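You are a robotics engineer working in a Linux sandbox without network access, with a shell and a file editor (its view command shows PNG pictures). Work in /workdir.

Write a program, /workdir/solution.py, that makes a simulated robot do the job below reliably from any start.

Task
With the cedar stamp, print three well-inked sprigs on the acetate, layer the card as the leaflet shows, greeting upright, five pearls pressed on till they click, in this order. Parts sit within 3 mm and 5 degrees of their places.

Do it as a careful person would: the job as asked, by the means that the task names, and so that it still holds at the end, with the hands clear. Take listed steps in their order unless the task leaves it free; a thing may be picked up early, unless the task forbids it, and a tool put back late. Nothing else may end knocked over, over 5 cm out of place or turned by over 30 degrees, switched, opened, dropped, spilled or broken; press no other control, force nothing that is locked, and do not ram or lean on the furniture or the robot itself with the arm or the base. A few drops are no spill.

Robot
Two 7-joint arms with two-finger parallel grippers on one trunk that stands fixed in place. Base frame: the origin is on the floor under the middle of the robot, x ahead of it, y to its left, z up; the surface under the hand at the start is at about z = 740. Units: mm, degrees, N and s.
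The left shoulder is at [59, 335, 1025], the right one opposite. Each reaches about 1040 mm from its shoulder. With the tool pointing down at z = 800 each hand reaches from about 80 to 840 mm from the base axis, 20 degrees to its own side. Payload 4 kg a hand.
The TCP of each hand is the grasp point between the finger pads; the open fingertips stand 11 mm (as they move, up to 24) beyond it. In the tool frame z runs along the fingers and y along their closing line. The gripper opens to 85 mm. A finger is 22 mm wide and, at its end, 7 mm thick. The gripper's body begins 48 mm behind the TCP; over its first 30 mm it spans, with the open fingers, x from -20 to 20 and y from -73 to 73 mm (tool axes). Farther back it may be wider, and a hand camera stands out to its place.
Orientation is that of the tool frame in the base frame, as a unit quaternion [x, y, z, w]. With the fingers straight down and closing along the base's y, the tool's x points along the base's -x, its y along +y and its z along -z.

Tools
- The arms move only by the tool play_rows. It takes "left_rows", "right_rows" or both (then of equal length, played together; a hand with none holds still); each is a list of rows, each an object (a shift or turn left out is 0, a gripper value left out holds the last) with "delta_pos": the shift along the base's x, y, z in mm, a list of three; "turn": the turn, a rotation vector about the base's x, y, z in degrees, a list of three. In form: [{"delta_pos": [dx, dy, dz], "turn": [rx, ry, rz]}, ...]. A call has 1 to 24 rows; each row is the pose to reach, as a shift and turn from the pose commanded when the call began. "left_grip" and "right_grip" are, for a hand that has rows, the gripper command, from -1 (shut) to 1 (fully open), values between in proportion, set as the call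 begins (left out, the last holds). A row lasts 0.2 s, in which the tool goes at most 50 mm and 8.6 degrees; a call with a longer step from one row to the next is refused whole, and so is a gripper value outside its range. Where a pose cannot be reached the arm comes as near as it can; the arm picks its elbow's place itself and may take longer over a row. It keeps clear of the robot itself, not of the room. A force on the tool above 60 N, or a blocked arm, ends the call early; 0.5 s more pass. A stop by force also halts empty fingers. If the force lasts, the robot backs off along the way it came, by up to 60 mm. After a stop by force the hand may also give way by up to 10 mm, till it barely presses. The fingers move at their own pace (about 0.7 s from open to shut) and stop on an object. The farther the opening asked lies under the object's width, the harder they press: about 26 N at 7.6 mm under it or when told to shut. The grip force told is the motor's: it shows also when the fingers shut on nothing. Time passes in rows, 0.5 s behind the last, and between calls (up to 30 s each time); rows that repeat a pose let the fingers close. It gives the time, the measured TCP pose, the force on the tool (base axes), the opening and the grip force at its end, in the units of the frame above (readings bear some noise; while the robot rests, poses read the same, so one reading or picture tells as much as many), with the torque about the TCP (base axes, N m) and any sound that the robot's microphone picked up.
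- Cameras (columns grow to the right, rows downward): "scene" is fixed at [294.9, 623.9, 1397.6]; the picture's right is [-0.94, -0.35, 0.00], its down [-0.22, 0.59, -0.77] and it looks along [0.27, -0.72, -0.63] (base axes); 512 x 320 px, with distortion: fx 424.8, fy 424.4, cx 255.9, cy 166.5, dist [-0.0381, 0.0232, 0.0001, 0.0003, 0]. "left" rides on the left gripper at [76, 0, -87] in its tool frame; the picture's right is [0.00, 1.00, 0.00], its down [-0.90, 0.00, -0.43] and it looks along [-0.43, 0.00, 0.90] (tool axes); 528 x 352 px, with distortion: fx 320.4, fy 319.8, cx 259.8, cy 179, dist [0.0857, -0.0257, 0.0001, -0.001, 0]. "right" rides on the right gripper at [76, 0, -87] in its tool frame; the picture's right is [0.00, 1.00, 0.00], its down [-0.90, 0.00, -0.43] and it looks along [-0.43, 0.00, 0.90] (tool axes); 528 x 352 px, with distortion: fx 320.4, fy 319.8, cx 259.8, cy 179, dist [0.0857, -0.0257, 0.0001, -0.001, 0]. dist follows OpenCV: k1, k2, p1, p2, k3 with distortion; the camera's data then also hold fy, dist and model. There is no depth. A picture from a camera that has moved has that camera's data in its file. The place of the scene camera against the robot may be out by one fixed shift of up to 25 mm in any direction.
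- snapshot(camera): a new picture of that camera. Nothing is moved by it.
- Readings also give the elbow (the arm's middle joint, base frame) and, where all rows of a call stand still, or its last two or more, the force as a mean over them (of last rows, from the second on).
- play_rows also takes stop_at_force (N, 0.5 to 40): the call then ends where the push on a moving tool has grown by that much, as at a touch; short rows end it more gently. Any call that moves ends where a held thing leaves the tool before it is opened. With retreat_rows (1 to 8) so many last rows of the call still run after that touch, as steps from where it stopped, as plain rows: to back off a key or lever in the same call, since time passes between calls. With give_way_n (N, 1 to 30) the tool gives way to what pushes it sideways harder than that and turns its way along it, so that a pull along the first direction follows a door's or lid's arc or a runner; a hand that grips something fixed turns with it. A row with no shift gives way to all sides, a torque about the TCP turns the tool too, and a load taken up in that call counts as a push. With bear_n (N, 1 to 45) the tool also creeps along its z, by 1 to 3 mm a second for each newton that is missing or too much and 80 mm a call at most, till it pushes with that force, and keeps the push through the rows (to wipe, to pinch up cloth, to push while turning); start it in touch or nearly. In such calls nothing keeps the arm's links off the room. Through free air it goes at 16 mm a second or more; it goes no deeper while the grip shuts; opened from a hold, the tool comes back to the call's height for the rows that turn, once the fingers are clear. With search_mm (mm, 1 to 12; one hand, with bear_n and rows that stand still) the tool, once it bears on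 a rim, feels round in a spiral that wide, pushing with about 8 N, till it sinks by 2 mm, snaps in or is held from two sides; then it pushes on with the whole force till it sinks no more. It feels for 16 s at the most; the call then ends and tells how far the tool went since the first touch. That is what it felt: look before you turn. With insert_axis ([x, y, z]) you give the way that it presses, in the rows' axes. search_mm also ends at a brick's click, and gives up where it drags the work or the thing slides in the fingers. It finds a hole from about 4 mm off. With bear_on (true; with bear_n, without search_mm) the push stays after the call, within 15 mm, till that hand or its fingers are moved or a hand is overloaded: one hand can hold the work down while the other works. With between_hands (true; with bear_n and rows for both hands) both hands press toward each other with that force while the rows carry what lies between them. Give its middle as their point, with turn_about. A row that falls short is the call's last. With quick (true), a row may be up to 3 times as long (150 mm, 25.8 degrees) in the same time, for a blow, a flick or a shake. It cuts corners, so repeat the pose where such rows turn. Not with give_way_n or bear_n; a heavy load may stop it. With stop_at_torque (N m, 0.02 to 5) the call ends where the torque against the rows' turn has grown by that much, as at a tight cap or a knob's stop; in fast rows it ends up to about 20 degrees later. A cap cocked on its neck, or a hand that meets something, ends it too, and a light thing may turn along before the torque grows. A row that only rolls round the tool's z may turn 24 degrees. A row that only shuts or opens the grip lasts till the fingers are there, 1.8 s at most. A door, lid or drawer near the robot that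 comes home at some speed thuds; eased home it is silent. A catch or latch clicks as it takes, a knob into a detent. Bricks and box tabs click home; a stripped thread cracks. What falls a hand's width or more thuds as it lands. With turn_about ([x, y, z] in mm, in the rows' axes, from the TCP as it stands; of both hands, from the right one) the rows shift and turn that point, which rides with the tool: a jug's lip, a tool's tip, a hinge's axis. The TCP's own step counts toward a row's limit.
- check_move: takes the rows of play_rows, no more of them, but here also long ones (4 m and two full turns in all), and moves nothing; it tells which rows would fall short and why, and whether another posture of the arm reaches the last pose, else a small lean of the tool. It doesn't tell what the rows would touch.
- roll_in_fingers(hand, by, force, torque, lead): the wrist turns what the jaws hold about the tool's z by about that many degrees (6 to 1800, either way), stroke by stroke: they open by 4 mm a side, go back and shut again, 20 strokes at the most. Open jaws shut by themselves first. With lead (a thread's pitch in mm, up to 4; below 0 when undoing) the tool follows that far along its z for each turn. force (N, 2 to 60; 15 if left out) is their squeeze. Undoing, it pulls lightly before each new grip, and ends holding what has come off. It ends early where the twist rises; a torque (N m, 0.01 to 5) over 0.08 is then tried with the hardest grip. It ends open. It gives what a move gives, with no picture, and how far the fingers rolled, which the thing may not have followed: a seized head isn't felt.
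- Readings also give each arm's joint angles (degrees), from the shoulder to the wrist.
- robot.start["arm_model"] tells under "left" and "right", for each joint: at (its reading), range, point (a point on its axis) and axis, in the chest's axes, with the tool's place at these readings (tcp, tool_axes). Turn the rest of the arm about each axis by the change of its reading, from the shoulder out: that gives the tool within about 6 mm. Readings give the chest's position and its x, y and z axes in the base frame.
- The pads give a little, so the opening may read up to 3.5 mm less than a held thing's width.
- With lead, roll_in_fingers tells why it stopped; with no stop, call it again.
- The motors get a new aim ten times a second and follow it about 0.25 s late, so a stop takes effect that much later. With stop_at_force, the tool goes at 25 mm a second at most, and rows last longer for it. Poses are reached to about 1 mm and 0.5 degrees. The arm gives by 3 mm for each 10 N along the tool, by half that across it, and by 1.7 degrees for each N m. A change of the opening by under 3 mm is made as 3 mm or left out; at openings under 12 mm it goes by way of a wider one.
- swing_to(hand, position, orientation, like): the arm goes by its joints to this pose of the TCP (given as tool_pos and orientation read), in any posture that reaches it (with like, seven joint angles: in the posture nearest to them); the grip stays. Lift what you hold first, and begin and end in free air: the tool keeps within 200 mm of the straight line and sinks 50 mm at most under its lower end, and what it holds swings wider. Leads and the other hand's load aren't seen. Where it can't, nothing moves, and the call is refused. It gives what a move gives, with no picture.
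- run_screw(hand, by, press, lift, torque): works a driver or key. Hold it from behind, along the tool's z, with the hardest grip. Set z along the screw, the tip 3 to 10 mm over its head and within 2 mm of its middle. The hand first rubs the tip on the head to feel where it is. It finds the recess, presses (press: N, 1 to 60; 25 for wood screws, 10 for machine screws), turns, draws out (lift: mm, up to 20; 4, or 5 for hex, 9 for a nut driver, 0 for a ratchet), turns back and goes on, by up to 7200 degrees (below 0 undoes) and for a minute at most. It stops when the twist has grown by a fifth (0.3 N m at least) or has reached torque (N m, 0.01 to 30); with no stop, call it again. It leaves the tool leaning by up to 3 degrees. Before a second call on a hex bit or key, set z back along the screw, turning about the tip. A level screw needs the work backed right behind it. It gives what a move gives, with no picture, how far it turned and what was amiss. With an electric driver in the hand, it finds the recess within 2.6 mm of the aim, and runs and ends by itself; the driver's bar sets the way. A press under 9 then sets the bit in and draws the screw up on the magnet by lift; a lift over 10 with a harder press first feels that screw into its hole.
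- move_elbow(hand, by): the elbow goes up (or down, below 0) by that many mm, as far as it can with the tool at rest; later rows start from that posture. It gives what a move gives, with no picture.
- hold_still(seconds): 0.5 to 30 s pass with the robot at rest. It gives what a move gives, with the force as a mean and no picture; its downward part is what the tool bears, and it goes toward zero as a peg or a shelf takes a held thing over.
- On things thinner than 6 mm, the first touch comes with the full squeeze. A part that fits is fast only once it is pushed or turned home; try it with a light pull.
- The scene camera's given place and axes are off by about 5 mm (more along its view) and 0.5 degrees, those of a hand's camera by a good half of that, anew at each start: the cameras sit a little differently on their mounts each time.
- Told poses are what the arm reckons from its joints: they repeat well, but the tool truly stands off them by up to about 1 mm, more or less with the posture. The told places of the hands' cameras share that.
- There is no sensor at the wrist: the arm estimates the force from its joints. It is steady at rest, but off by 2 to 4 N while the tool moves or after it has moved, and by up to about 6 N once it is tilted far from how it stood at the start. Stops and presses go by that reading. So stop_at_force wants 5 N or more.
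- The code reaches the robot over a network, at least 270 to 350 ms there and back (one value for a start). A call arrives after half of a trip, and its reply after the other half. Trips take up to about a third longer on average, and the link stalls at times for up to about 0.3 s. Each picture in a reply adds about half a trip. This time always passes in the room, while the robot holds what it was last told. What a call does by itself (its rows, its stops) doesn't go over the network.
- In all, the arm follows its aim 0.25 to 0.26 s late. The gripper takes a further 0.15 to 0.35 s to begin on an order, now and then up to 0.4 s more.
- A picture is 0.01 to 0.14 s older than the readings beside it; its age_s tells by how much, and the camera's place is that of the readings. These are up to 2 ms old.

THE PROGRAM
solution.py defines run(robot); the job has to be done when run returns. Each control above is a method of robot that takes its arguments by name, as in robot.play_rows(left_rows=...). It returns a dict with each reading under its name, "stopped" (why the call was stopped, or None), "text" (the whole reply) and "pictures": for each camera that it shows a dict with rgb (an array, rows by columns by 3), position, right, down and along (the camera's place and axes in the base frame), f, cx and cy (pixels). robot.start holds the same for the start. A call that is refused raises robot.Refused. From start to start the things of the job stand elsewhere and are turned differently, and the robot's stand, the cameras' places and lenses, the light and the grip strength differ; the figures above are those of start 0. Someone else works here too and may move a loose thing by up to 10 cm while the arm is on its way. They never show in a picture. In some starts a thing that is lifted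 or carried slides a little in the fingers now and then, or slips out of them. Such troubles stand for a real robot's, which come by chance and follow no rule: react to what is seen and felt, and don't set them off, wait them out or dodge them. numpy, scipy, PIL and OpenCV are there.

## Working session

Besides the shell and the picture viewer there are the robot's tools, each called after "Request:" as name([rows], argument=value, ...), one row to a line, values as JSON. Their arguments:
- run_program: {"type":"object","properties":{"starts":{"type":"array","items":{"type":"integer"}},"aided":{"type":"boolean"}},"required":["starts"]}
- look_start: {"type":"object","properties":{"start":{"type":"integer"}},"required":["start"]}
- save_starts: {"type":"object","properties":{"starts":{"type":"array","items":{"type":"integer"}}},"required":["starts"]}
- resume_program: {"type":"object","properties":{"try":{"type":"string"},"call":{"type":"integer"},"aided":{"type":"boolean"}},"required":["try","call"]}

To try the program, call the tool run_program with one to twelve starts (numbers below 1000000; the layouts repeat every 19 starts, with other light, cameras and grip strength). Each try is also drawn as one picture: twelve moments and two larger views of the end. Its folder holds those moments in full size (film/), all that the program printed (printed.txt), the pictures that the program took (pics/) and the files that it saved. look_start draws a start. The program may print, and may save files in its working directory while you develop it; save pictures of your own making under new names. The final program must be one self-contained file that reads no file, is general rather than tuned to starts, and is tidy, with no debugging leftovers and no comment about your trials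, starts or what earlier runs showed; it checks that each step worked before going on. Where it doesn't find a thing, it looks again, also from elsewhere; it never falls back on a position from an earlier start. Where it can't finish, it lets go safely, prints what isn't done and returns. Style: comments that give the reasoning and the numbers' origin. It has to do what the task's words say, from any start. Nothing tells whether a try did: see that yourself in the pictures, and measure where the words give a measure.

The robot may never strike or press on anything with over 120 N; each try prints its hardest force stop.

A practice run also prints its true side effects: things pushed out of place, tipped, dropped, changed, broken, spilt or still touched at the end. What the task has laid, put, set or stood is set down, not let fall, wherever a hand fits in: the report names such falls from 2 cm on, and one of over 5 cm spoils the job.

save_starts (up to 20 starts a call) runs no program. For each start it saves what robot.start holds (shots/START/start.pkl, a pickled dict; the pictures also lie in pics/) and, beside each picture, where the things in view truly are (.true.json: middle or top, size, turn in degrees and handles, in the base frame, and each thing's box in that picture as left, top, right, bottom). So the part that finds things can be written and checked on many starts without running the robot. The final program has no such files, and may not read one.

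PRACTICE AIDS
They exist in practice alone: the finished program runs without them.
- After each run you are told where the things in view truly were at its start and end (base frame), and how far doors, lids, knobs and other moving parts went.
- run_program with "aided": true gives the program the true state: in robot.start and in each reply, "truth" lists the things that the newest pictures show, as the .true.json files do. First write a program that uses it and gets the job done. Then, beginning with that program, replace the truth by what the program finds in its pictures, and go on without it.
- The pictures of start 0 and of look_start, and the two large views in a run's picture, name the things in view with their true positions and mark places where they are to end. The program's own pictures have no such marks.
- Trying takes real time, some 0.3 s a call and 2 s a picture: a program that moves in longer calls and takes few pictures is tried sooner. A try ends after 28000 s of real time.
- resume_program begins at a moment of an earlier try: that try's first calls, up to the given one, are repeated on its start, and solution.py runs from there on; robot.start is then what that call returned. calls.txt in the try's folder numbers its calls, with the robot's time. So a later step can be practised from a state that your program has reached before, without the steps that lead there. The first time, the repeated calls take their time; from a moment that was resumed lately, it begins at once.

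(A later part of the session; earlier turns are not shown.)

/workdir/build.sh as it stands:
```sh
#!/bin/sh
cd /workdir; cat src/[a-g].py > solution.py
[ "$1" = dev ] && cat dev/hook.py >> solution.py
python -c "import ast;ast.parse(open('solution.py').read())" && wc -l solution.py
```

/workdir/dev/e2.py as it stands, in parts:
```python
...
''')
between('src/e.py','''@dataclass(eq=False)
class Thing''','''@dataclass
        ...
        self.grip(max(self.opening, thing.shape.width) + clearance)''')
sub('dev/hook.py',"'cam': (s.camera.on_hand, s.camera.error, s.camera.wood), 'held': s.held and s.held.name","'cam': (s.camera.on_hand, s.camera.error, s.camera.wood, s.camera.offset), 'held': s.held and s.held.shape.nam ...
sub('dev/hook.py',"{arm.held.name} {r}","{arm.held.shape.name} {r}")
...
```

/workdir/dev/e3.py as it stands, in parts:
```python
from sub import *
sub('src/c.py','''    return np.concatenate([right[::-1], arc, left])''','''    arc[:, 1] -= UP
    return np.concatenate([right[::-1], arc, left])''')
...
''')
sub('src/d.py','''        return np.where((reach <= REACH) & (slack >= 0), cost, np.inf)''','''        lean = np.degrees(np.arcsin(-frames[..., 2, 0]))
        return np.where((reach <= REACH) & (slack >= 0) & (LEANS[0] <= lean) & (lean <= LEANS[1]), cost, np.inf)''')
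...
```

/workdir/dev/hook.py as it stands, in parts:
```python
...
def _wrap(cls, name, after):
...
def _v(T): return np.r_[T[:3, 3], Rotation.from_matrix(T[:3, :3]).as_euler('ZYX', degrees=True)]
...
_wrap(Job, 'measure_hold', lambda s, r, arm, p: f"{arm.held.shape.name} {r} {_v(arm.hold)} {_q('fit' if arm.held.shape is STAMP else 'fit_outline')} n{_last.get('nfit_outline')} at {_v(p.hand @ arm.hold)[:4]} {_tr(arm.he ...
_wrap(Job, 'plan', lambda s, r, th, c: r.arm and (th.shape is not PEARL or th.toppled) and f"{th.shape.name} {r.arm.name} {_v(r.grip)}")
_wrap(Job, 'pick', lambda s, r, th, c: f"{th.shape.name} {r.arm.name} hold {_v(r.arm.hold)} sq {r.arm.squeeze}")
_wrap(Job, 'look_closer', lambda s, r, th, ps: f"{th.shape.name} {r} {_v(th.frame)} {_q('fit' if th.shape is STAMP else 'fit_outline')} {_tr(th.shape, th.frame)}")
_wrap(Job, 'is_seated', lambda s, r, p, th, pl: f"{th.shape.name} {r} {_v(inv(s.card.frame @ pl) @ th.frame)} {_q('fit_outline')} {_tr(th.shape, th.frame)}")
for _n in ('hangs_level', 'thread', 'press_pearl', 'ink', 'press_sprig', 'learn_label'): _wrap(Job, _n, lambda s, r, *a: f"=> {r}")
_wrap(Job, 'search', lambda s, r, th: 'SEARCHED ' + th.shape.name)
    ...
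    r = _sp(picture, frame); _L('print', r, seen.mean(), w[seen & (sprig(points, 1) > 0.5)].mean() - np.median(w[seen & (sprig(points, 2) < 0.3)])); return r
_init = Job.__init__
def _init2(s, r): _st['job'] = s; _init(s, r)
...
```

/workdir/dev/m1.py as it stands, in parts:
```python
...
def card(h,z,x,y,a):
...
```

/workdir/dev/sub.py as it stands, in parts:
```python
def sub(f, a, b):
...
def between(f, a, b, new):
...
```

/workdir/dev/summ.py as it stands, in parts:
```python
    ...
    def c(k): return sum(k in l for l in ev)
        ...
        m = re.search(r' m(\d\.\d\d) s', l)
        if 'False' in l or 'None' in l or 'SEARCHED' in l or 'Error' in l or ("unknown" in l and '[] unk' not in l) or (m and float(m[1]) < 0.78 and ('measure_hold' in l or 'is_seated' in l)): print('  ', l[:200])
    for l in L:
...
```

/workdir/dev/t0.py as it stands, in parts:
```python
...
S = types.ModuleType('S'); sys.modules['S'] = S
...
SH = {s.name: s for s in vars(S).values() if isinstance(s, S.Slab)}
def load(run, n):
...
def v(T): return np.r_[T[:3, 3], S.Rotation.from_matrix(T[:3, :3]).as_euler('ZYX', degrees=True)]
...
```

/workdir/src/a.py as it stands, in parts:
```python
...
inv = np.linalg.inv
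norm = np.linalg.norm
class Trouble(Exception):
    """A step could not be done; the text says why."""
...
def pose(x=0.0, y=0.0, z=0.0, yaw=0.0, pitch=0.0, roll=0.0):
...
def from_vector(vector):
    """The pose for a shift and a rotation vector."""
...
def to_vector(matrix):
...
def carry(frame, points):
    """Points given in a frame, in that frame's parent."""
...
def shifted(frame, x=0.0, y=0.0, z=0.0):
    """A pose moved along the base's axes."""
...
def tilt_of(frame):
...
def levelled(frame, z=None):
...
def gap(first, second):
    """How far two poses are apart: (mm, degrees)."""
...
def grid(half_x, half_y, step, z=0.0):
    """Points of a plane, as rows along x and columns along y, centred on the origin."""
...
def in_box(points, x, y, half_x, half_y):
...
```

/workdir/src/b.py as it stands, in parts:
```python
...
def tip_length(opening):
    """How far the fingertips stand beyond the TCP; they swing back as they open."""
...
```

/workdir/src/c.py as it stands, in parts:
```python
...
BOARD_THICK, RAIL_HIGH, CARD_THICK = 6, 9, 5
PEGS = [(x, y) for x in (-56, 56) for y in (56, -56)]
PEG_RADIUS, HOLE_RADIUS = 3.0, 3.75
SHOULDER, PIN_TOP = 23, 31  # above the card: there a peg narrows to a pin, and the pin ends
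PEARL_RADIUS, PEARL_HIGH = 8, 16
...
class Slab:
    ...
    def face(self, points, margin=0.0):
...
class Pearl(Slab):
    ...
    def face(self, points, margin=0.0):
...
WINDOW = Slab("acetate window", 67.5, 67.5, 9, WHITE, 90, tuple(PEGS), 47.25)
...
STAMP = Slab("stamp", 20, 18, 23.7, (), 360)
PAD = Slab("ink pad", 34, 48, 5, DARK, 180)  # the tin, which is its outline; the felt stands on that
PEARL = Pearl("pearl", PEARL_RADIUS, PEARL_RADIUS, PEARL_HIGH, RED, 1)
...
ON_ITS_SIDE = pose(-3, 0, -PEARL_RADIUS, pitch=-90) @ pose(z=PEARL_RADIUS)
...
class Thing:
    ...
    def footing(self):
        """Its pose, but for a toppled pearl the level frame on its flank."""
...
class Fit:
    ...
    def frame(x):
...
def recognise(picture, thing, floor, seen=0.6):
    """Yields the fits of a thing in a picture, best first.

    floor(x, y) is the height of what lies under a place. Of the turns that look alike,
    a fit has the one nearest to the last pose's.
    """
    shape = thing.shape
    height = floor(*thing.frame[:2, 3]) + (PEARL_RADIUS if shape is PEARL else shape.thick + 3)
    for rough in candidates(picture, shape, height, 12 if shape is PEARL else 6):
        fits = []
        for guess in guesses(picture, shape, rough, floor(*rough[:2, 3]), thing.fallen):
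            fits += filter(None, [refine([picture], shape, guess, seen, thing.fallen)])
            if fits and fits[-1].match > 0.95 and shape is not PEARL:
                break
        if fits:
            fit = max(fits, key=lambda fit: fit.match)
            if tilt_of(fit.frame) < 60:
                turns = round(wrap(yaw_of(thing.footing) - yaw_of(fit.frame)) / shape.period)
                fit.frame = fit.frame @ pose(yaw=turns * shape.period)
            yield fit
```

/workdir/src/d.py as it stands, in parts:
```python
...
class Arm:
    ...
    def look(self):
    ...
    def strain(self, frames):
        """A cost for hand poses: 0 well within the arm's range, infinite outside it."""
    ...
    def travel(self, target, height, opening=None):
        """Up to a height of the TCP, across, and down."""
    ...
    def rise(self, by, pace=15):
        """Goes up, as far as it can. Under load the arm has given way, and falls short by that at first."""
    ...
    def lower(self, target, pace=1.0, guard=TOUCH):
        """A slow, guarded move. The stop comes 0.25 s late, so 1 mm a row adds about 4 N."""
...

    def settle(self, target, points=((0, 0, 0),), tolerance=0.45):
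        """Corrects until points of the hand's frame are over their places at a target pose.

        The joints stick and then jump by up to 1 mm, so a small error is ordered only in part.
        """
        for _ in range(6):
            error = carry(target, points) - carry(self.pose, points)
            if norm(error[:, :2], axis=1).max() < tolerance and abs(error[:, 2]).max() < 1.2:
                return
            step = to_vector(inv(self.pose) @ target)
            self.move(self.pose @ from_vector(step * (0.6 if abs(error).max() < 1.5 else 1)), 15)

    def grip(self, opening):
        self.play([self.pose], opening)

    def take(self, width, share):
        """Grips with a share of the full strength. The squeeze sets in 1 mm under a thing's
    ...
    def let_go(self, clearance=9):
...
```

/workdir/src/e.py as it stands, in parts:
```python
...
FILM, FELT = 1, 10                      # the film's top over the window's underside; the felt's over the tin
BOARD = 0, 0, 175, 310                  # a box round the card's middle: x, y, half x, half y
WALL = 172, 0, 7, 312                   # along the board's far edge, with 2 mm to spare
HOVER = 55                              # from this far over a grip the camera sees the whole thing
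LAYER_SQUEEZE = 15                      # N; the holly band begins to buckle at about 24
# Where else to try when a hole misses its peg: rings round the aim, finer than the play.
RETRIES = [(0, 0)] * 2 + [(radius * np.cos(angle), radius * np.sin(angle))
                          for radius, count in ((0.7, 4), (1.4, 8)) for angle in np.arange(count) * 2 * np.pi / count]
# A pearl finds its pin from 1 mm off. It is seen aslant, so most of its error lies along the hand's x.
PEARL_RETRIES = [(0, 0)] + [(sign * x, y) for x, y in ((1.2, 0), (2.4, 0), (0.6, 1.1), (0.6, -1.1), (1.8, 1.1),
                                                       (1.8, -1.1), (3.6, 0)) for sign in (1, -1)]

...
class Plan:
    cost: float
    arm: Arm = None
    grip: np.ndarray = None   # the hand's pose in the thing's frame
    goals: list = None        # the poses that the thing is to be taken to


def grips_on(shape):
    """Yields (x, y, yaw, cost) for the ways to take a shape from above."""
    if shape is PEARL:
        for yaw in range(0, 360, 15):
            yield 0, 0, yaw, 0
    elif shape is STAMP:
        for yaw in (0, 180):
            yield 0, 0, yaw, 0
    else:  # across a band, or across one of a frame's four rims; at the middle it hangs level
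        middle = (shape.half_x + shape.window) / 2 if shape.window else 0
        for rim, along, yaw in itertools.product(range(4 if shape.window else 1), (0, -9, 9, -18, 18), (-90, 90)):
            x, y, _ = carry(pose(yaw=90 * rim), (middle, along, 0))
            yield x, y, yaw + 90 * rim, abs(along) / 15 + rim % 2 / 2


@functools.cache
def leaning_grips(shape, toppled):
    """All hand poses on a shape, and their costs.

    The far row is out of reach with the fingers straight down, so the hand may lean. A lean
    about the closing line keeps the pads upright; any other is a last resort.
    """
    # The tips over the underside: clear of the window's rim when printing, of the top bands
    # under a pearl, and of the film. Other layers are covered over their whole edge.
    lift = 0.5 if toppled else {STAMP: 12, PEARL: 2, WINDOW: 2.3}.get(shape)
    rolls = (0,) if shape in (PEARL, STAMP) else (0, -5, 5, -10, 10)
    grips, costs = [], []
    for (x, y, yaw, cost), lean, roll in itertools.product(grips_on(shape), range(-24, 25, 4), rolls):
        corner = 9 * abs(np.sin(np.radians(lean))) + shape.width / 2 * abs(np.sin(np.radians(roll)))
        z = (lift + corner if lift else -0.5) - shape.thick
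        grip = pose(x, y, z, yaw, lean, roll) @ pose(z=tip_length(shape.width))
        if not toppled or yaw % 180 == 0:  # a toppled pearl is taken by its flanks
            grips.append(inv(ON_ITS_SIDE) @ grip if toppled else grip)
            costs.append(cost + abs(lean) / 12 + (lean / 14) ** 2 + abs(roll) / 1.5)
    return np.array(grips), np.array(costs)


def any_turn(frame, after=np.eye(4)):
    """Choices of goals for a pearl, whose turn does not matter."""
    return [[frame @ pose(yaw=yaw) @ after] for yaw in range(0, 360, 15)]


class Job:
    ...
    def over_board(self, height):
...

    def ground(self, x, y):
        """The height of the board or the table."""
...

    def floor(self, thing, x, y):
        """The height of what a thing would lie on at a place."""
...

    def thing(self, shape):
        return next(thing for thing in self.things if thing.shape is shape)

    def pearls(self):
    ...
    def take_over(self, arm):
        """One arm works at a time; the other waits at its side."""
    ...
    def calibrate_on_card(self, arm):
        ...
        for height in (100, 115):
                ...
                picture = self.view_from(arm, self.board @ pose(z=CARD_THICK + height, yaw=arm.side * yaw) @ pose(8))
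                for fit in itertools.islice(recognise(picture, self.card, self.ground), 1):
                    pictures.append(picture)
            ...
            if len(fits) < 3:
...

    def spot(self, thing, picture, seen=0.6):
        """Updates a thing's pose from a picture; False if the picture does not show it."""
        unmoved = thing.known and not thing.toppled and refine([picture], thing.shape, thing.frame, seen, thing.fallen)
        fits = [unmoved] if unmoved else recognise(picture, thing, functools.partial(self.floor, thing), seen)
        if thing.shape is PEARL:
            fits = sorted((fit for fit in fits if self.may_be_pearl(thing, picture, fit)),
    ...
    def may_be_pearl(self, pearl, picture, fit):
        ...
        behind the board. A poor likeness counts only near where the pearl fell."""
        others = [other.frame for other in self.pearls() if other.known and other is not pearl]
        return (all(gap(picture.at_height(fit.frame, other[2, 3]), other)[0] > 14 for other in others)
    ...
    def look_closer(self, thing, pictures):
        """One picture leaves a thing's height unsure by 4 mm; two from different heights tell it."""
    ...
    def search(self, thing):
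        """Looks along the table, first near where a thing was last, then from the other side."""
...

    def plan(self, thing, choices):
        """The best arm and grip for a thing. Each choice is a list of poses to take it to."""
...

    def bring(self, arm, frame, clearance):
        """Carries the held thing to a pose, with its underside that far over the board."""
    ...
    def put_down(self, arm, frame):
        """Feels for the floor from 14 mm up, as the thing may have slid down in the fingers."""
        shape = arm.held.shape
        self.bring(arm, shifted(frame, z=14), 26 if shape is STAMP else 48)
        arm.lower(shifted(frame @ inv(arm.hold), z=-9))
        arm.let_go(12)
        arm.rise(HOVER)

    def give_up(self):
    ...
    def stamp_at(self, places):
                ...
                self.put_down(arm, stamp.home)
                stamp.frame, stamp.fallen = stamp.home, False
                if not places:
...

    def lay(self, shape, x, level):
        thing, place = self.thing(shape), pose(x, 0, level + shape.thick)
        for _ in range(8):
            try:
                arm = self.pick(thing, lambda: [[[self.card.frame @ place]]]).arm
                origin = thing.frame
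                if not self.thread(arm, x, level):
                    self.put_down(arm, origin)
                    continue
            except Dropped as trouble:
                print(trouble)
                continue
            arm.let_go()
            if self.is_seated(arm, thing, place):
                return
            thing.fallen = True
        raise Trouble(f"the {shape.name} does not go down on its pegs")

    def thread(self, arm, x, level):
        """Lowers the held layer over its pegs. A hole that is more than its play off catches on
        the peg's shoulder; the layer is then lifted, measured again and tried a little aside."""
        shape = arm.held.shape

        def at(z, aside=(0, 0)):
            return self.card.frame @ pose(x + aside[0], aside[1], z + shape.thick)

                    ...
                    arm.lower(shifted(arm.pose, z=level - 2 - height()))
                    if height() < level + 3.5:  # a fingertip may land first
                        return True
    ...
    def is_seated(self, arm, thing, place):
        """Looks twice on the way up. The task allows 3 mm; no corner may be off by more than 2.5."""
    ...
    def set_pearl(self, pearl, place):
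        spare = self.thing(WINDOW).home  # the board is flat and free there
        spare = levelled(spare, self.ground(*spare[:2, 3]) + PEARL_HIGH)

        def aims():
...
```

View /workdir/pics/o.png

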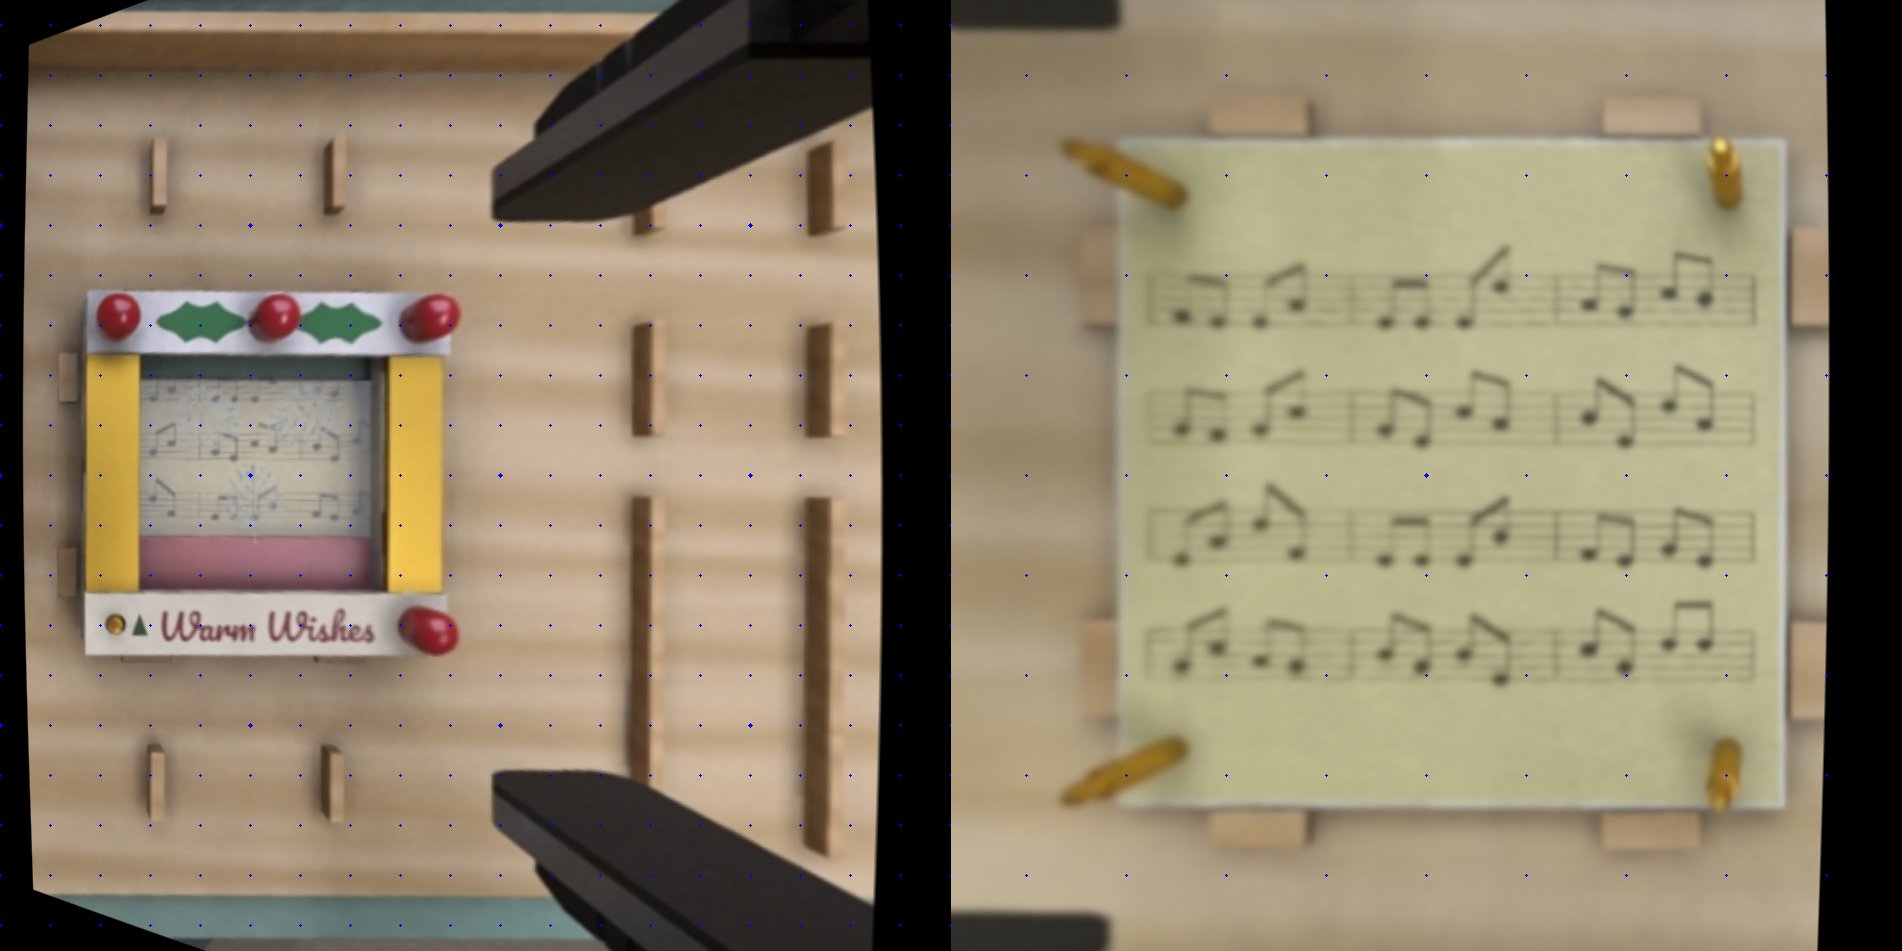

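```bash
cd /workdir/dev && cat > e1.py <<'E'
from sub import *
sub('src/e.py', '''BOARD = 0, 0, 175, 310                  # a box round the card's middle: x, y, half x, half y
WALL = 172, 0, 7, 312                   # along the board's far edge, with 2 mm to spare
''', '''BOARD = 0, 0, 175, 310                  # a box round the card's middle: x, y, half x, half y
# Such boxes and their heights for what is fixed on the board: the wall along its far edge,
# the pairs of rails that the layers lie on, and the blocks of the card's nest.
FIXTURES = [(172, 0, 5, 310, 24)]
FIXTURES += [(x, y + side * 35, half, 3, RAIL_HIGH) for side in (-1, 1)
             for x, y, half in ((122, 0, 14), (-125, 0, 14), (118, -200, 18), (40, -200, 23), (-80, -200, 70))]
FIXTURES += [(a * x, b * y, half_x, half_y, CARD_THICK) for a in (-1, 1) for b in (-1, 1)
             for x, y, half_x, half_y in ((72, 40, 4, 10), (40, 72, 10, 4))]
FINGER = (0, 7), (6, 12), (20, 15)      # a finger's thickness at heights over its tip
''')
sub('src/e.py', '''    goals: list = None        # the poses that the thing is to be taken to
''', '''    opening: float = None     # of the fingers on their way down
    goals: list = None        # the poses that the thing is to be taken to
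''')
sub('src/e.py', '''(0, -9, 9, -18, 18), (-90, 90)):
            x, y, _ = carry(pose(yaw=90 * rim), (middle, along, 0))
            yield x, y, yaw + 90 * rim, abs(along) / 15 + rim % 2 / 2
''', '''alongs, (-90, 90)):
            x, y, _ = carry(pose(yaw=90 * rim), (middle, along, 0))
            yield x, y, yaw + 90 * rim, abs(along) / 15 + rim % 2 / 2
''')
sub('src/e.py', '''        middle = (shape.half_x + shape.window) / 2 if shape.window else 0
''', '''        middle = (shape.half_x + shape.window) / 2 if shape.window else 0
        alongs = (0, -9, 9) + ((-20, 20, -32, 32) + (() if shape.window else (-50, 50, -62, 62)) if makeshift else ())
''')
sub('src/e.py', '''def grips_on(shape):
    """Yields (x, y, yaw, cost) for the ways to take a shape from above."""''', '''def grips_on(shape, makeshift):
    """Yields (x, y, yaw, cost) for the ways to take a shape from above. A makeshift grip,
    far off the middle, will do for moving a layer but not for threading it."""''')
between('src/e.py', '''def leaning_grips(''', '''def any_turn''', '''def leaning_grips(shape, toppled, makeshift):
    """All hand poses on a shape, and their costs.

    The far row is out of reach with the fingers straight down, so the hand may lean. A lean
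    about the closing line keeps the pads upright; any other is a makeshift.
    """
    # The tips over the underside: clear of the window's rim when printing, of the top bands
    # under a pearl, and of the film. Other layers are covered over their whole edge.
    lift = 0.5 if toppled else {STAMP: 12, PEARL: 2, WINDOW: 2.3}.get(shape)
    rolls = (0, -5, 5, -10, 10) if makeshift and shape.holes else (0,)
    grips, costs = [], []
    for (x, y, yaw, cost), lean, roll in itertools.product(grips_on(shape, makeshift), range(-24, 25, 4), rolls):
        corner = 9 * abs(np.sin(np.radians(lean))) + shape.width / 2 * abs(np.sin(np.radians(roll)))
        z = (lift + corner if lift else -0.5) - shape.thick
        grip = pose(x, y, z, yaw, lean, roll) @ pose(z=tip_length(shape.width))
        if not toppled or yaw % 180 == 0:  # a toppled pearl is taken by its flanks
            grips.append(inv(ON_ITS_SIDE) @ grip if toppled else grip)
            costs.append(cost + abs(lean) / 12 + (lean / 14) ** 2 + abs(roll) / 1.5)
    return np.array(grips), np.array(costs)


def finger_points(opening):
    """Points through both open fingers, in the hand's frame; too close for a peg to pass between."""
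    return np.array([(x, side * (opening / 2 + share * thick), height - tip_length(opening))
                     for x in np.linspace(-10, 10, 5) for side in (-1, 1) for share in (0, 0.5, 1)
                     for height, thick in FINGER])


''')
between('src/e.py', '''    def ground(self, x, y):''', '''    def thing(self, shape):''', '''    def floor(self, points, others=()):
        """The height, under points, of the table, the board and these things on them."""
        heights = self.over_board(np.where(in_box(carry(inv(self.board), points), *BOARD), 0, -BOARD_THICK))
        for other in others:
            local, top = carry(inv(levelled(other.footing)), points), other.footing[2, 3]
            if other.shape is WINDOW:
                heights = np.maximum(heights, (top - WINDOW.thick + FILM) * in_box(local, 0, 0, 50, 50))
            heights = np.maximum(heights, (top + FELT * (other.shape is PAD)) * other.shape.face(local))
        return heights

    def others(self, thing):
        return [other for other in self.things if other.known and other is not thing]

    def spare_place(self, thing):
        """Where to lay a thing down for a better grip. Once the window is on the card, the board
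        is flat and free where that lay; before, there is only the thing's own place, if any."""
        window = self.thing(WINDOW)
        if f"the {WINDOW.name}" in self.to_do:
            return thing.home
        return levelled(window.home, self.floor(window.home[:3, 3]) + thing.shape.thick)

''')
sub('src/e.py', "recognise(picture, self.card, self.ground)", "recognise(picture, self.card, self.floor)")
sub('src/e.py', '''        fits = [unmoved] if unmoved else recognise(picture, thing, functools.partial(self.floor, thing), seen)
''', '''        floor = functools.partial(self.floor, others=self.others(thing) if thing.fallen else ())
        fits = [unmoved] if unmoved else recognise(picture, thing, floor, seen)
''')
sub('src/e.py', "others = [other.frame for other in self.pearls() if other.known and other is not pearl]", "others = [other.frame for other in self.others(pearl) if other.shape is PEARL]")
sub('src/c.py', "floor(x, y) is the height of what lies under a place.", "floor(point) is the height of what lies under a point.")
sub('src/c.py', "floor(*thing.frame[:2, 3])", "floor(thing.frame[:3, 3])")
sub('src/c.py', "floor(*rough[:2, 3])", "floor(rough[:3, 3])")
between('src/e.py', '''    def plan(self, thing, choices):''', '''    def bring(self''', '''    def plan(self, thing, choices, makeshift=False):
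        """The best arm and grip for a thing. Each choice is a list of poses to take it to."""
        grips, costs = leaning_grips(thing.shape, thing.toppled, makeshift)
        hands = (thing.frame if tilt_of(thing.frame) > 4 else levelled(thing.frame)) @ grips
        # The fingers come down 6 mm off its sides, or 2.5 mm where there is no room for that.
        openings = thing.shape.width + np.array([12, 5])
        crowding = self.crowding(thing, hands, openings) + [[0], [1]]
        best = Plan(np.inf)
        for arm in self.arms:
            taking = costs + crowding.min(0) + arm.strain(shifted(hands, z=HOVER))
            for goals in choices:
                total = taking + sum(arm.strain(shifted(goal @ grips, z=25)) for goal in goals)
                if thing.shape is PEARL and not thing.toppled:  # with the camera over the card, to read its notes
                    eyes = goals[0] @ grips @ arm.camera.on_hand
                    total = total + norm(eyes[:, :2, 3] - self.card.frame[:2, 3], axis=1) / 60
                k = total.argmin()
                if total[k] < best.cost:
                    best = Plan(total[k], arm, grips[k], openings[crowding[:, k].argmin()], goals)
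        return best

    def crowding(self, thing, hands, openings):
        """Costs, by opening and hand pose, for fingers that would come down on something else."""
        half, middle = 130, thing.frame[:3, 3]
        points = grid(half, half, 1) + middle
        on_board, on_card = carry(inv(self.board), points), carry(inv(self.card.frame), points)
        skyline = self.floor(points, self.others(thing))
        for *box, height in FIXTURES:
            skyline = np.maximum(skyline, self.over_board(height) * in_box(on_board, *box))
        for x, y in PEGS:
            skyline[in_box(on_card, x, y, PEG_RADIUS, PEG_RADIUS)] = self.over_board(CARD_THICK + PIN_TOP)
        skyline = cv2.dilate(skyline, np.ones((4, 4)), anchor=(1, 1))  # 1.5 mm to spare
        costs = []
        for opening in openings:
            fingers = finger_points(opening) @ hands[:, :3, :3].transpose(0, 2, 1) + hands[:, None, :3, 3]
            i, j = np.moveaxis((fingers - middle + half)[..., :2].astype(int).clip(0, 2 * half), -1, 0)
            # Tips may go a little under a layer that lies on rails, or on the board itself.
            blocked = (fingers[..., 2] < skyline[i, j] - 3) & (skyline[i, j] > self.over_board(1))
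            snagged = sum((norm((fingers - snag)[..., :2], axis=2) < 3).any(1) for snag in self.snags)
            costs.append(20 * blocked.any(1) + 20 * blocked.mean(1) + 3 * snagged)
        return np.array(costs)

    def pick(self, thing, aims):
        """Takes a thing and lifts it a little. Returns the plan that it went by.

        aims() gives lists of choices for the thing as it lies. All but the first are detours,
        worth taking only to get round a blocked grip or the end of the arm's reach.
        """
        shape = thing.shape
        for _ in range(8):
            if not thing.known:
                self.search(thing)
            plans = [self.plan(thing, choices, rank > 0) for rank, choices in enumerate(aims())]
            plan = plans[np.argmin([plan.cost + 8 * rank for rank, plan in enumerate(plans)])]
            if not plan.arm:
                raise Trouble(f"the {shape.name} lies out of reach")
            arm, expected = plan.arm, thing.frame
            self.take_over(arm)
            arm.travel(shifted(expected @ plan.grip, z=HOVER), self.over_board(80), plan.opening)
            pictures = [arm.look()]
            thing.known = self.spot(thing, pictures[0], 0.45)
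            if not thing.known or (np.array(gap(expected, thing.frame)) > (10, 25 if thing.toppled else 10)).any():
                continue
            free = arm.lower(shifted(thing.frame @ plan.grip, z=min(shape.thick + 12, 20)), 3)
            if free and self.look_closer(thing, pictures + [arm.look()]) and self.close_on(thing, plan):
                arm.rise(12, 4)
                return plan
            if thing.known:
                self.snags += [carry(thing.frame @ plan.grip, (0, side * (plan.opening / 2 + 4), -tip_length(plan.opening)))
                               for side in (-1, 1)]
            arm.rise(HOVER)
        raise Trouble(f"the {shape.name} could not be gripped")

    def close_on(self, thing, plan):
        """The last 18 mm down, and the grip. False if the fingers meet something, or miss."""
        shape, arm, target = thing.shape, plan.arm, thing.frame @ plan.grip
        tips = carry(target, list(itertools.product((-9, 9), (-shape.width / 2, shape.width / 2), [-tip_length(shape.width)])))
        target = shifted(target, z=max(0, *(self.floor(tips) + 0.5 - tips[:, 2])))
        if not arm.settle(shifted(target, z=min(shape.thick + 6, 18)), tolerance=0.8):
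            return False
        arm.lower(target, 1.5)
        if arm.pose[2, 3] - target[2, 3] > 2:  # a tip may stand on a rail, but not on the thing
            return False
        if not arm.take(shape.width, LAYER_SQUEEZE / self.strength if shape.holes else 1):
            arm.grip(plan.opening)
            return False
        arm.held, arm.hold = thing, inv(arm.pose) @ thing.frame
        thing.home = thing.frame if thing.home is None else thing.home
        self.strength = self.strength or arm.squeeze
        return True

''')
between('src/e.py', '''    def lay(self, shape, x, level):''', '''    def thread(self''', '''    def lay(self, shape, x, level):
        thing, place = self.thing(shape), pose(x, 0, level + shape.thick)

        def aims():
            spare = self.spare_place(thing)
            return [[[self.card.frame @ place]], [] if spare is None else [[spare], [spare @ pose(yaw=180)]]]

        for _ in range(8):
            try:
                plan = self.pick(thing, aims)
                arm, goal, origin = plan.arm, plan.goals[0], thing.frame
                if gap(goal, self.card.frame @ place)[0] > 20:
                    self.put_down(arm, goal)
                elif not self.thread(arm, x, level):
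                    self.put_down(arm, origin)
                else:
                    arm.let_go()
                    if self.is_seated(arm, thing, place):
                        return
                    thing.fallen = True
            except Dropped as trouble:
                print(trouble)
        raise Trouble(f"the {shape.name} does not go down on its pegs")

''')
sub('src/e.py', "if height() < level + 3.5:  # a fingertip may land first", "if height() < level + 10:  # a fingertip may land first; the pegs guide the rest")
sub('src/e.py', '''        spare = self.thing(WINDOW).home  # the board is flat and free there
        spare = levelled(spare, self.ground(*spare[:2, 3]) + PEARL_HIGH)
''', '''        spare = self.spare_place(pearl)
''')
sub('src/e.py', '''        arm.let_go(12)
        arm.rise(HOVER)
''', '''        thing = arm.held
        arm.let_go(12)
        arm.rise(HOVER)
        thing.frame = frame
''')
sub('src/e.py', "stamp.frame, stamp.fallen = stamp.home, False", "stamp.fallen = False")
sub('src/e.py', '''        shape = arm.held.shape
        self.bring(arm, shifted(frame, z=14), 26 if shape is STAMP else 48)''', '''        thing = arm.held
        self.bring(arm, shifted(frame, z=14), 26 if thing.shape is STAMP else 48)''')
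sub('src/e.py', '''        thing = arm.held
        arm.let_go(12)''', '''        arm.let_go(12)''')
between('src/d.py', '''    def settle(self''', '''    def grip(self''', '''    def settle(self, target, points=((0, 0, 0),), tolerance=0.45):
        """Corrects until points of the hand's frame are over their places at a target pose.
        Returns False if it met something.

        The joints stick and then jump by up to 1 mm, so a small error is ordered only in part.
        """
        for _ in range(6):
            error = carry(target, points) - carry(self.pose, points)
            if norm(error[:, :2], axis=1).max() < tolerance and abs(error[:, 2]).max() < 1.2:
                break
            step = to_vector(inv(self.pose) @ target)
            if not self.lower(self.pose @ from_vector(step * (0.6 if abs(error).max() < 1.5 else 1)), 3):
                return False
        return True

''')
sub('dev/hook.py', """lambda s, r, th, c: r.arm and (th.shape is not PEARL or th.toppled) and f"{th.shape.name} {r.arm.name} {_v(r.grip)}")""", """lambda s, r, th, c, m=False: None)""")
sub('dev/hook.py', """f"{th.shape.name} {r.arm.name} hold {_v(r.arm.hold)} sq {r.arm.squeeze}")""", """f"{th.shape.name} {r.arm.name} cost {r.cost:.1f} open {r.opening} hold {_v(r.arm.hold)} sq {r.arm.squeeze} goal {_v(r.goals[0])[:4]}")""")
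sub('dev/hook.py', "'learn_label'):", "'learn_label', 'close_on'):")
sub('dev/hook.py', "_init = Job.__init__", """_wrap(Arm, 'settle', lambda s, r, *a, **k: not r and '=> False')
_wrap(Job, 'put_down', lambda s, r, arm, T: f'PUT DOWN {_v(T)}')
_init = Job.__init__""")
sub('dev/summ.py', "'SEARCHED' in l or", "('SEARCHED' in l and 'greeting' not in l) or 'FORCED' in l or ('PUT DOWN' in l and ' 76' not in l) or ('] pick' in l and float(l.split('cost ')[1].split()[0]) > 7) or")
sub('dev/summ.py', '''("unknown" in l and '[] unk' not in l)''', '''("unknown" in l and '[] unk' not in l and "['greeting band'] unk" not in l)''')
E
python e1.py && cat > t2.py <<'E'
from t0 import *
import time,re,glob
def job_from(p):
    start=pickle.load(open('/workdir/shots/2/start.pkl','rb'))
    class R: pass
    r=R(); r.start=start; r.Refused=KeyError
    J=S.Job(r); J.things=[S.Thing(SH[n],T,k,f) for n,T,k,f in p.d['things']]; J.card=J.things[0]; J.board=S.shifted(S.levelled(J.card.frame),z=-5)
    return J
if __name__=='__main__':
  for run in ('028_start2','026_start12','026_start15','028_start4','026_start17'):
    L=[l for l in open(f'/workdir/runs/{run}/dev.log') if '  . ' not in l]
    for k,l in enumerate(L):
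        if '] pick ' in l or ('plan holly' in l and run=='028_start2' and 't615' in l):
            n=int(re.search(r'look (\d+)',[x for x in (L[:k] if 'pick' in l else L[:k+2]) if '] look ' in x][-1])[1])
            p=load(run,n); J=job_from(p)
            name=re.search(r'(?:pick|plan) (.*?) (left|right)',l)[1]
            th=min([t for t in J.things if t.shape.name==name],key=lambda t:S.gap(t.frame,p.hand)[0])
            if th.shape.holes:
                x,lev=[(x,lev) for s,x,lev in S.LAYERS if s is th.shape][0]; ch=[[J.card.frame@S.pose(x,0,lev+th.shape.thick)]]
            elif name=='pearl': ch=S.any_turn(J.card.frame@S.pose(56,56,39))
            else: ch=[[th.frame]]
            t0=time.time(); pl=J.plan(th,ch); 
            s=f'{run} {name} {v(th.frame)[:4]} {pl.cost:.1f} {pl.arm and pl.arm.name} {pl.opening} {v(pl.grip) if pl.arm else 0} {time.time()-t0:.2f}s'
            if pl.cost>8:
                t0=time.time(); pl=J.plan(th,[[S.pose(540,J.card.frame[1,3]+200,750,y)] for y in (0,180)],True); s+=f'\n      -> {pl.cost:.1f} {pl.arm.name} {pl.opening} {v(pl.grip)} {time.time()-t0:.2f}s'
            if run in ('028_start2','026_start12') or pl.cost>3 or 'holly' in name: print(s)
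E
python t2.py
```

```text
028_start2 stamp [670.05 315.15 769.45 -89.3 ] 0.0 left 48 [ 0.    0.   11.18  0.    0.    0.  ] 0.04s
028_start2 green band [ 737.68 -139.48  760.14   -0.08] 2.4 right 42 [  0.    -4.89  17.49 -90.    12.     0.  ] 0.04s
028_start2 green band [696.63 -17.72 754.41   0.62] 3.3 right 42 [  0.    -4.89  17.49 -90.    12.     0.  ] 0.03s
028_start2 red band [ 659.5  -139.53  759.47   -0.14] 0.0 right 54 [  0.     0.    16.75 -90.     0.     0.  ] 0.04s
028_start2 acetate window [540.1  259.97 754.54  -0.17] 0.0 left 32.25 [ 57.38   0.    17.29 -90.     0.     0.  ] 0.04s
028_start2 gold frame [ 540.75 -139.49  757.85   -0.27] 0.0 left 32.25 [-57.38   0.    19.49  90.     0.     0.  ] 0.05s
028_start2 holly band [716.81  83.63 753.57   4.25] 22.8 left 35.0 [ -0.    -7.34  19.29 -90.    -4.     0.  ] 0.03s
      -> 3.6 left 28.0 [ -0.   -18.34  19.29 -90.    -4.     0.  ] 0.09s
026_start12 stamp [670.04 265.59 769.48 -89.07] 0.0 left 48 [ 0.    0.   11.18  0.    0.    0.  ] 0.03s
026_start12 green band [ 738.06 -190.06  759.9    -0.5 ] 1.1 right 42 [  0.    -1.64  17.94 -90.     4.     0.  ] 0.03s
026_start12 red band [ 660.14 -190.4   758.86   -0.51] 0.0 right 54 [  0.     0.    16.75 -90.     0.     0.  ] 0.03s
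026_start12 acetate window [540.81 210.68 754.79   0.18] 0.0 left 32.25 [-57.38   0.    17.29  90.     0.     0.  ] 0.04s
026_start12 gold frame [ 540.49 -189.42  758.45    0.2 ] 0.0 left 32.25 [-57.38   0.    19.49  90.     0.     0.  ] 0.04s
026_start12 holly band [690.35 -90.37 749.01  88.99] 1.2 right 35.0 [ 0.    0.   19.35 90.    0.    0.  ] 0.04s
026_start12 greeting band [495.39  10.69 757.67   0.16] 0.0 left 35.0 [ 0.    0.   19.35 90.    0.    0.  ] 0.04s
026_start12 pearl [675.5  140.29 762.07   0.  ] 0.1 left 28 [   0.      0.      9.98 -165.      0.      0.  ] 0.05s
026_start12 pearl [740.6  256.1  762.08   0.  ] 0.1 left 28 [   0.      0.      9.98 -165.      0.      0.  ] 0.04s
026_start12 pearl [740.74 198.12 762.08  -0.  ] 0.5 left 28 [-1.18 -1.18 10.55 45.   -4.   -0.  ] 0.04s
026_start12 pearl [740.6  140.04 762.08   0.  ] 0.6 left 28 [ -1.62   0.43  10.55 165.     4.     0.  ] 0.04s
026_start15 holly band [730.51  -2.53 757.43  -8.34] 3.2 right 35.0 [  0.    -4.96  18.83 -90.    12.     0.  ] 0.03s
026_start17 holly band [742.36 -89.48 758.1    0.11] 2.4 right 35.0 [  0.    -3.32  19.12 -90.     8.     0.  ] 0.03s
```

```bash
cd /workdir && ./build.sh dev
```

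```text
1647 solution.py
```

Request:
run_program(starts=[2,21,4,15], aided=true)

```text
start 2: the program ran to its end; ended at 851 s after 438 calls; force stops 0; side effects: none; picture: runs/029_start2/film.png
truly, at the start (base frame, mm): cedar stamp middle [670.0, 315.0, 758.0], turned -90.0 degrees; framed acetate window middle [540.0, 260.0, 750.0], turned -90.0 degrees; red ribbon band middle [660.0, -140.0, 757.0], turned -90.0 degrees; green spacer band middle [738.0, -140.0, 757.0], turned -90.0 degrees; gold card frame middle [540.0, -140.0, 757.0], turned -90.0 degrees; cream greeting band middle [495.0, 60.0, 757.0], turned -90.0 degrees; white holly band middle [717.0, 84.0, 757.0], turned -86.0 degrees; large red pearl middle [740.0, 190.0, 754.0], turned -90.0 degrees; large red pearl middle [675.0, 190.0, 754.0], turned -90.0 degrees; large red pearl middle [740.0, 248.0, 754.0], turned -90.0 degrees; large red pearl middle [675.0, 248.0, 754.0], turned -90.0 degrees; large red pearl middle [740.0, 306.0, 754.0], turned -90.0 degrees; green ink pad middle [565.0, 440.0, 748.0], turned -90.0 degrees; music paper card back middle [620.0, 60.0, 764.0], turned -90.0 degrees; card project board middle [620.0, 60.0, 755.0], turned -90.0 degrees
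truly, at the end (base frame, mm): cedar stamp middle [671.0, 314.0, 758.0], turned -90.0 degrees; framed acetate window middle [621.0, 58.0, 760.0], turned -90.0 degrees; red ribbon band middle [575.0, 58.0, 753.0], turned -90.0 degrees; green spacer band middle [674.0, 59.0, 753.0], turned -90.0 degrees; gold card frame middle [621.0, 59.0, 767.0], turned -90.0 degrees; cream greeting band middle [566.0, 59.0, 771.0], turned -90.0 degrees; white holly band middle [678.0, 58.0, 775.0], turned -90.0 degrees; large red pearl middle [566.0, 115.0, 782.0], turned -1.0 degrees; large red pearl middle [677.0, 3.0, 782.0], turned -75.0 degrees; large red pearl middle [565.0, 3.0, 782.0], turned -74.0 degrees; large red pearl middle [678.0, 58.0, 781.0], turned 60.0 degrees; large red pearl middle [678.0, 115.0, 782.0], turned 26.0 degrees; music paper card back middle [621.0, 59.0, 764.0], turned -90.0 degrees; card project board middle [621.0, 60.0, 755.0], turned -90.0 degrees; green ink pad middle [564.0, 438.0, 748.0], turned -89.0 degrees; card leaflet middle [914.0, 92.0, 873.0], turned -89.0 degrees
done: the sprigs
done: the green band
done: the red band
done: the acetate window
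done: the gold frame
done: the holly band
done: the greeting band
done: the pearls

start 21: the program ran to its end; ended at 773 s after 405 calls; force stops 0; side effects: none; picture: runs/029_start21/film.png
truly, at the start (base frame, mm): cedar stamp middle [670.0, 315.0, 758.0], turned -90.0 degrees; framed acetate window middle [540.0, 260.0, 750.0], turned -90.0 degrees; red ribbon band middle [660.0, -140.0, 757.0], turned -90.0 degrees; green spacer band middle [738.0, -140.0, 757.0], turned -90.0 degrees; gold card frame middle [540.0, -140.0, 757.0], turned -90.0 degrees; cream greeting band middle [495.0, 60.0, 757.0], turned -90.0 degrees; white holly band middle [717.0, 84.0, 757.0], turned -86.0 degrees; large red pearl middle [740.0, 190.0, 754.0], turned -90.0 degrees; large red pearl middle [675.0, 190.0, 754.0], turned -90.0 degrees; large red pearl middle [740.0, 248.0, 754.0], turned -90.0 degrees; large red pearl middle [675.0, 248.0, 754.0], turned -90.0 degrees; large red pearl middle [740.0, 306.0, 754.0], turned -90.0 degrees; green ink pad middle [565.0, 440.0, 748.0], turned -90.0 degrees; music paper card back middle [620.0, 60.0, 764.0], turned -90.0 degrees; card project board middle [620.0, 60.0, 755.0], turned -90.0 degrees
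truly, at the end (base frame, mm): cedar stamp middle [670.0, 315.0, 758.0], turned -90.0 degrees; framed acetate window middle [622.0, 59.0, 760.0], turned -90.0 degrees; red ribbon band middle [575.0, 58.0, 753.0], turned -90.0 degrees; green spacer band middle [674.0, 59.0, 753.0], turned -90.0 degrees; gold card frame middle [621.0, 58.0, 767.0], turned -90.0 degrees; cream greeting band middle [566.0, 58.0, 771.0], turned -90.0 degrees; white holly band middle [677.0, 59.0, 775.0], turned -90.0 degrees; large red pearl middle [565.0, 115.0, 782.0], turned 1.0 degrees; large red pearl middle [677.0, 3.0, 782.0], turned -75.0 degrees; large red pearl middle [565.0, 3.0, 782.0], turned -108.0 degrees; large red pearl middle [677.0, 59.0, 781.0], turned 60.0 degrees; large red pearl middle [677.0, 115.0, 782.0], turned 29.0 degrees; music paper card back middle [621.0, 59.0, 764.0], turned -90.0 degrees; card project board middle [620.0, 60.0, 755.0], turned -90.0 degrees; green ink pad middle [561.0, 440.0, 748.0], turned -91.0 degrees; card leaflet middle [914.0, 92.0, 873.0], turned -89.0 degrees
done: the sprigs
done: the green band
done: the red band
done: the acetate window
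done: the gold frame
done: the holly band
done: the greeting band
done: the pearls

start 4: the program ran to its end; ended at 813 s after 433 calls; force stops 0; side effects: none; picture: runs/029_start4/film.png
truly, at the start (base frame, mm): cedar stamp middle [670.0, 165.0, 758.0], turned -90.0 degrees; framed acetate window middle [540.0, 110.0, 750.0], turned -90.0 degrees; red ribbon band middle [660.0, -290.0, 757.0], turned -90.0 degrees; green spacer band middle [738.0, -290.0, 757.0], turned -90.0 degrees; gold card frame middle [540.0, -290.0, 757.0], turned -90.0 degrees; cream greeting band middle [495.0, -90.0, 757.0], turned -90.0 degrees; white holly band middle [753.0, -55.0, 761.0], turned 86.0 degrees; large red pearl middle [740.0, 40.0, 754.0], turned -90.0 degrees; large red pearl middle [675.0, 40.0, 754.0], turned -90.0 degrees; large red pearl middle [740.0, 98.0, 754.0], turned -90.0 degrees; large red pearl middle [675.0, 98.0, 754.0], turned -90.0 degrees; large red pearl middle [679.0, 285.0, 748.0], turned -27.0 degrees; music paper card back middle [620.0, -90.0, 764.0], turned -90.0 degrees; card project board middle [620.0, -90.0, 755.0], turned -90.0 degrees; green ink pad middle [565.0, 290.0, 748.0], turned -90.0 degrees; card leaflet middle [908.0, -90.0, 873.0], turned -90.0 degrees
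truly, at the end (base frame, mm): cedar stamp middle [670.0, 164.0, 758.0], turned -90.0 degrees; framed acetate window middle [622.0, -90.0, 760.0], turned -90.0 degrees; red ribbon band middle [575.0, -91.0, 753.0], turned -90.0 degrees; green spacer band middle [674.0, -90.0, 753.0], turned -90.0 degrees; gold card frame middle [621.0, -91.0, 767.0], turned -90.0 degrees; cream greeting band middle [566.0, -90.0, 771.0], turned -90.0 degrees; white holly band middle [678.0, -91.0, 775.0], turned 90.0 degrees; large red pearl middle [566.0, -34.0, 782.0], turned -111.0 degrees; large red pearl middle [677.0, -146.0, 782.0], turned 16.0 degrees; large red pearl middle [565.0, -146.0, 782.0], turned -48.0 degrees; large red pearl middle [678.0, -91.0, 781.0], turned 0.0 degrees; large red pearl middle [678.0, -34.0, 782.0], turned 124.0 degrees; music paper card back middle [621.0, -90.0, 764.0], turned -90.0 degrees; card project board middle [621.0, -90.0, 755.0], turned -90.0 degrees; card leaflet middle [908.0, -90.0, 873.0], turned -90.0 degrees; green ink pad middle [565.0, 291.0, 748.0], turned -90.0 degrees
done: the sprigs
done: the green band
done: the red band
done: the acetate window
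done: the gold frame
done: the holly band
done: the greeting band
done: the pearls

start 15: the program ran to its end; ended at 797 s after 435 calls; force stops 0; side effects: none; picture: runs/029_start15/film.png
truly, at the start (base frame, mm): cedar stamp middle [670.0, 215.0, 758.0], turned -90.0 degrees; framed acetate window middle [540.0, 160.0, 750.0], turned -90.0 degrees; red ribbon band middle [660.0, -240.0, 757.0], turned -90.0 degrees; green spacer band middle [738.0, -240.0, 757.0], turned -90.0 degrees; gold card frame middle [540.0, -240.0, 757.0], turned -90.0 degrees; cream greeting band middle [495.0, -40.0, 757.0], turned -90.0 degrees; white holly band middle [730.0, -2.0, 761.0], turned -98.0 degrees; large red pearl middle [740.0, 90.0, 754.0], turned -90.0 degrees; large red pearl middle [675.0, 90.0, 754.0], turned -90.0 degrees; large red pearl middle [740.0, 148.0, 754.0], turned -90.0 degrees; large red pearl middle [675.0, 148.0, 754.0], turned -90.0 degrees; large red pearl middle [740.0, 206.0, 754.0], turned -90.0 degrees; green ink pad middle [565.0, 340.0, 748.0], turned -90.0 degrees; music paper card back middle [620.0, -40.0, 764.0], turned -90.0 degrees; card project board middle [620.0, -40.0, 755.0], turned -90.0 degrees; card leaflet middle [918.0, -17.0, 873.0], turned -89.0 degrees
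truly, at the end (base frame, mm): cedar stamp middle [670.0, 214.0, 758.0], turned -90.0 degrees; framed acetate window middle [622.0, -42.0, 760.0], turned -90.0 degrees; red ribbon band middle [575.0, -41.0, 753.0], turned -90.0 degrees; green spacer band middle [674.0, -41.0, 753.0], turned -90.0 degrees; gold card frame middle [621.0, -42.0, 767.0], turned -90.0 degrees; cream greeting band middle [566.0, -41.0, 771.0], turned -90.0 degrees; white holly band middle [677.0, -42.0, 775.0], turned -90.0 degrees; large red pearl middle [565.0, 15.0, 782.0], turned -106.0 degrees; large red pearl middle [677.0, -97.0, 782.0], turned -15.0 degrees; large red pearl middle [565.0, -97.0, 782.0], turned 1.0 degrees; large red pearl middle [677.0, -42.0, 781.0], turned 60.0 degrees; large red pearl middle [677.0, 15.0, 782.0], turned -75.0 degrees; music paper card back middle [621.0, -41.0, 764.0], turned -90.0 degrees; card project board middle [620.0, -40.0, 755.0], turned -90.0 degrees; green ink pad middle [563.0, 340.0, 748.0], turned -91.0 degrees; card leaflet middle [918.0, -17.0, 873.0], turned -89.0 degrees
done: the sprigs
done: the green band
done: the red band
done: the acetate window
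done: the gold frame
done: the holly band
done: the greeting band
done: the pearls
```

```bash
cd /workdir && python dev/summ.py 029 | cut -c1-200; grep "pick holly" runs/029*/dev.log | cut -c1-200
```

```text
== 029_start15 [435 t796] END cpu 18.261080642 picks 12 holds 23 tracks 17 searches 2 []
   [389 t704] look_closer pearl False [740.57 148.05 761.87   0.    -0.    -0.  ] m0.21 s1.00 TRUE [690.0, 152.0, 754.0] y1.0 t0 z[746.0, 762.0]
   [392 t710] search SEARCHED pearl
== 029_start2 [438 t850] END cpu 17.183525501 picks 12 holds 27 tracks 20 searches 0 []
   [176 t355] hangs_level => False
== 029_start21 [405 t772] END cpu 15.75300924 picks 12 holds 23 tracks 17 searches 0 []
== 029_start4 [433 t813] END cpu 18.060942078 picks 12 holds 23 tracks 17 searches 0 []
runs/029_start15/dev.log:[277 t501] pick holly band right cost 3.5 open 35.0 hold [ -9.7   -0.8  -21.43  89.84   0.34 -12.  ] sq 17.8 goal [675.67 -41.06 772.4   -0.11]
runs/029_start2/dev.log:[285 t543] pick holly band left cost 2.7 open 28.0 hold [ -8.35   0.31 -19.09  89.79   0.34   3.9 ] sq 14.7 goal [676.08  59.43 772.63  -0.09]
runs/029_start21/dev.log:[265 t502] pick holly band left cost 2.6 open 28.0 hold [ -9.25  -0.31 -19.13  90.17   0.33   3.75] sq 17.1 goal [675.65  59.89 772.14  -0.07]
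runs/029_start4/dev.log:[279 t517] pick holly band right cost 4.6 open 35.0 hold [  9.9    0.44 -22.18 -89.88  -0.03 -16.27] sq 14.2 goal [676.25 -91.77 772.75  -0.08]
```

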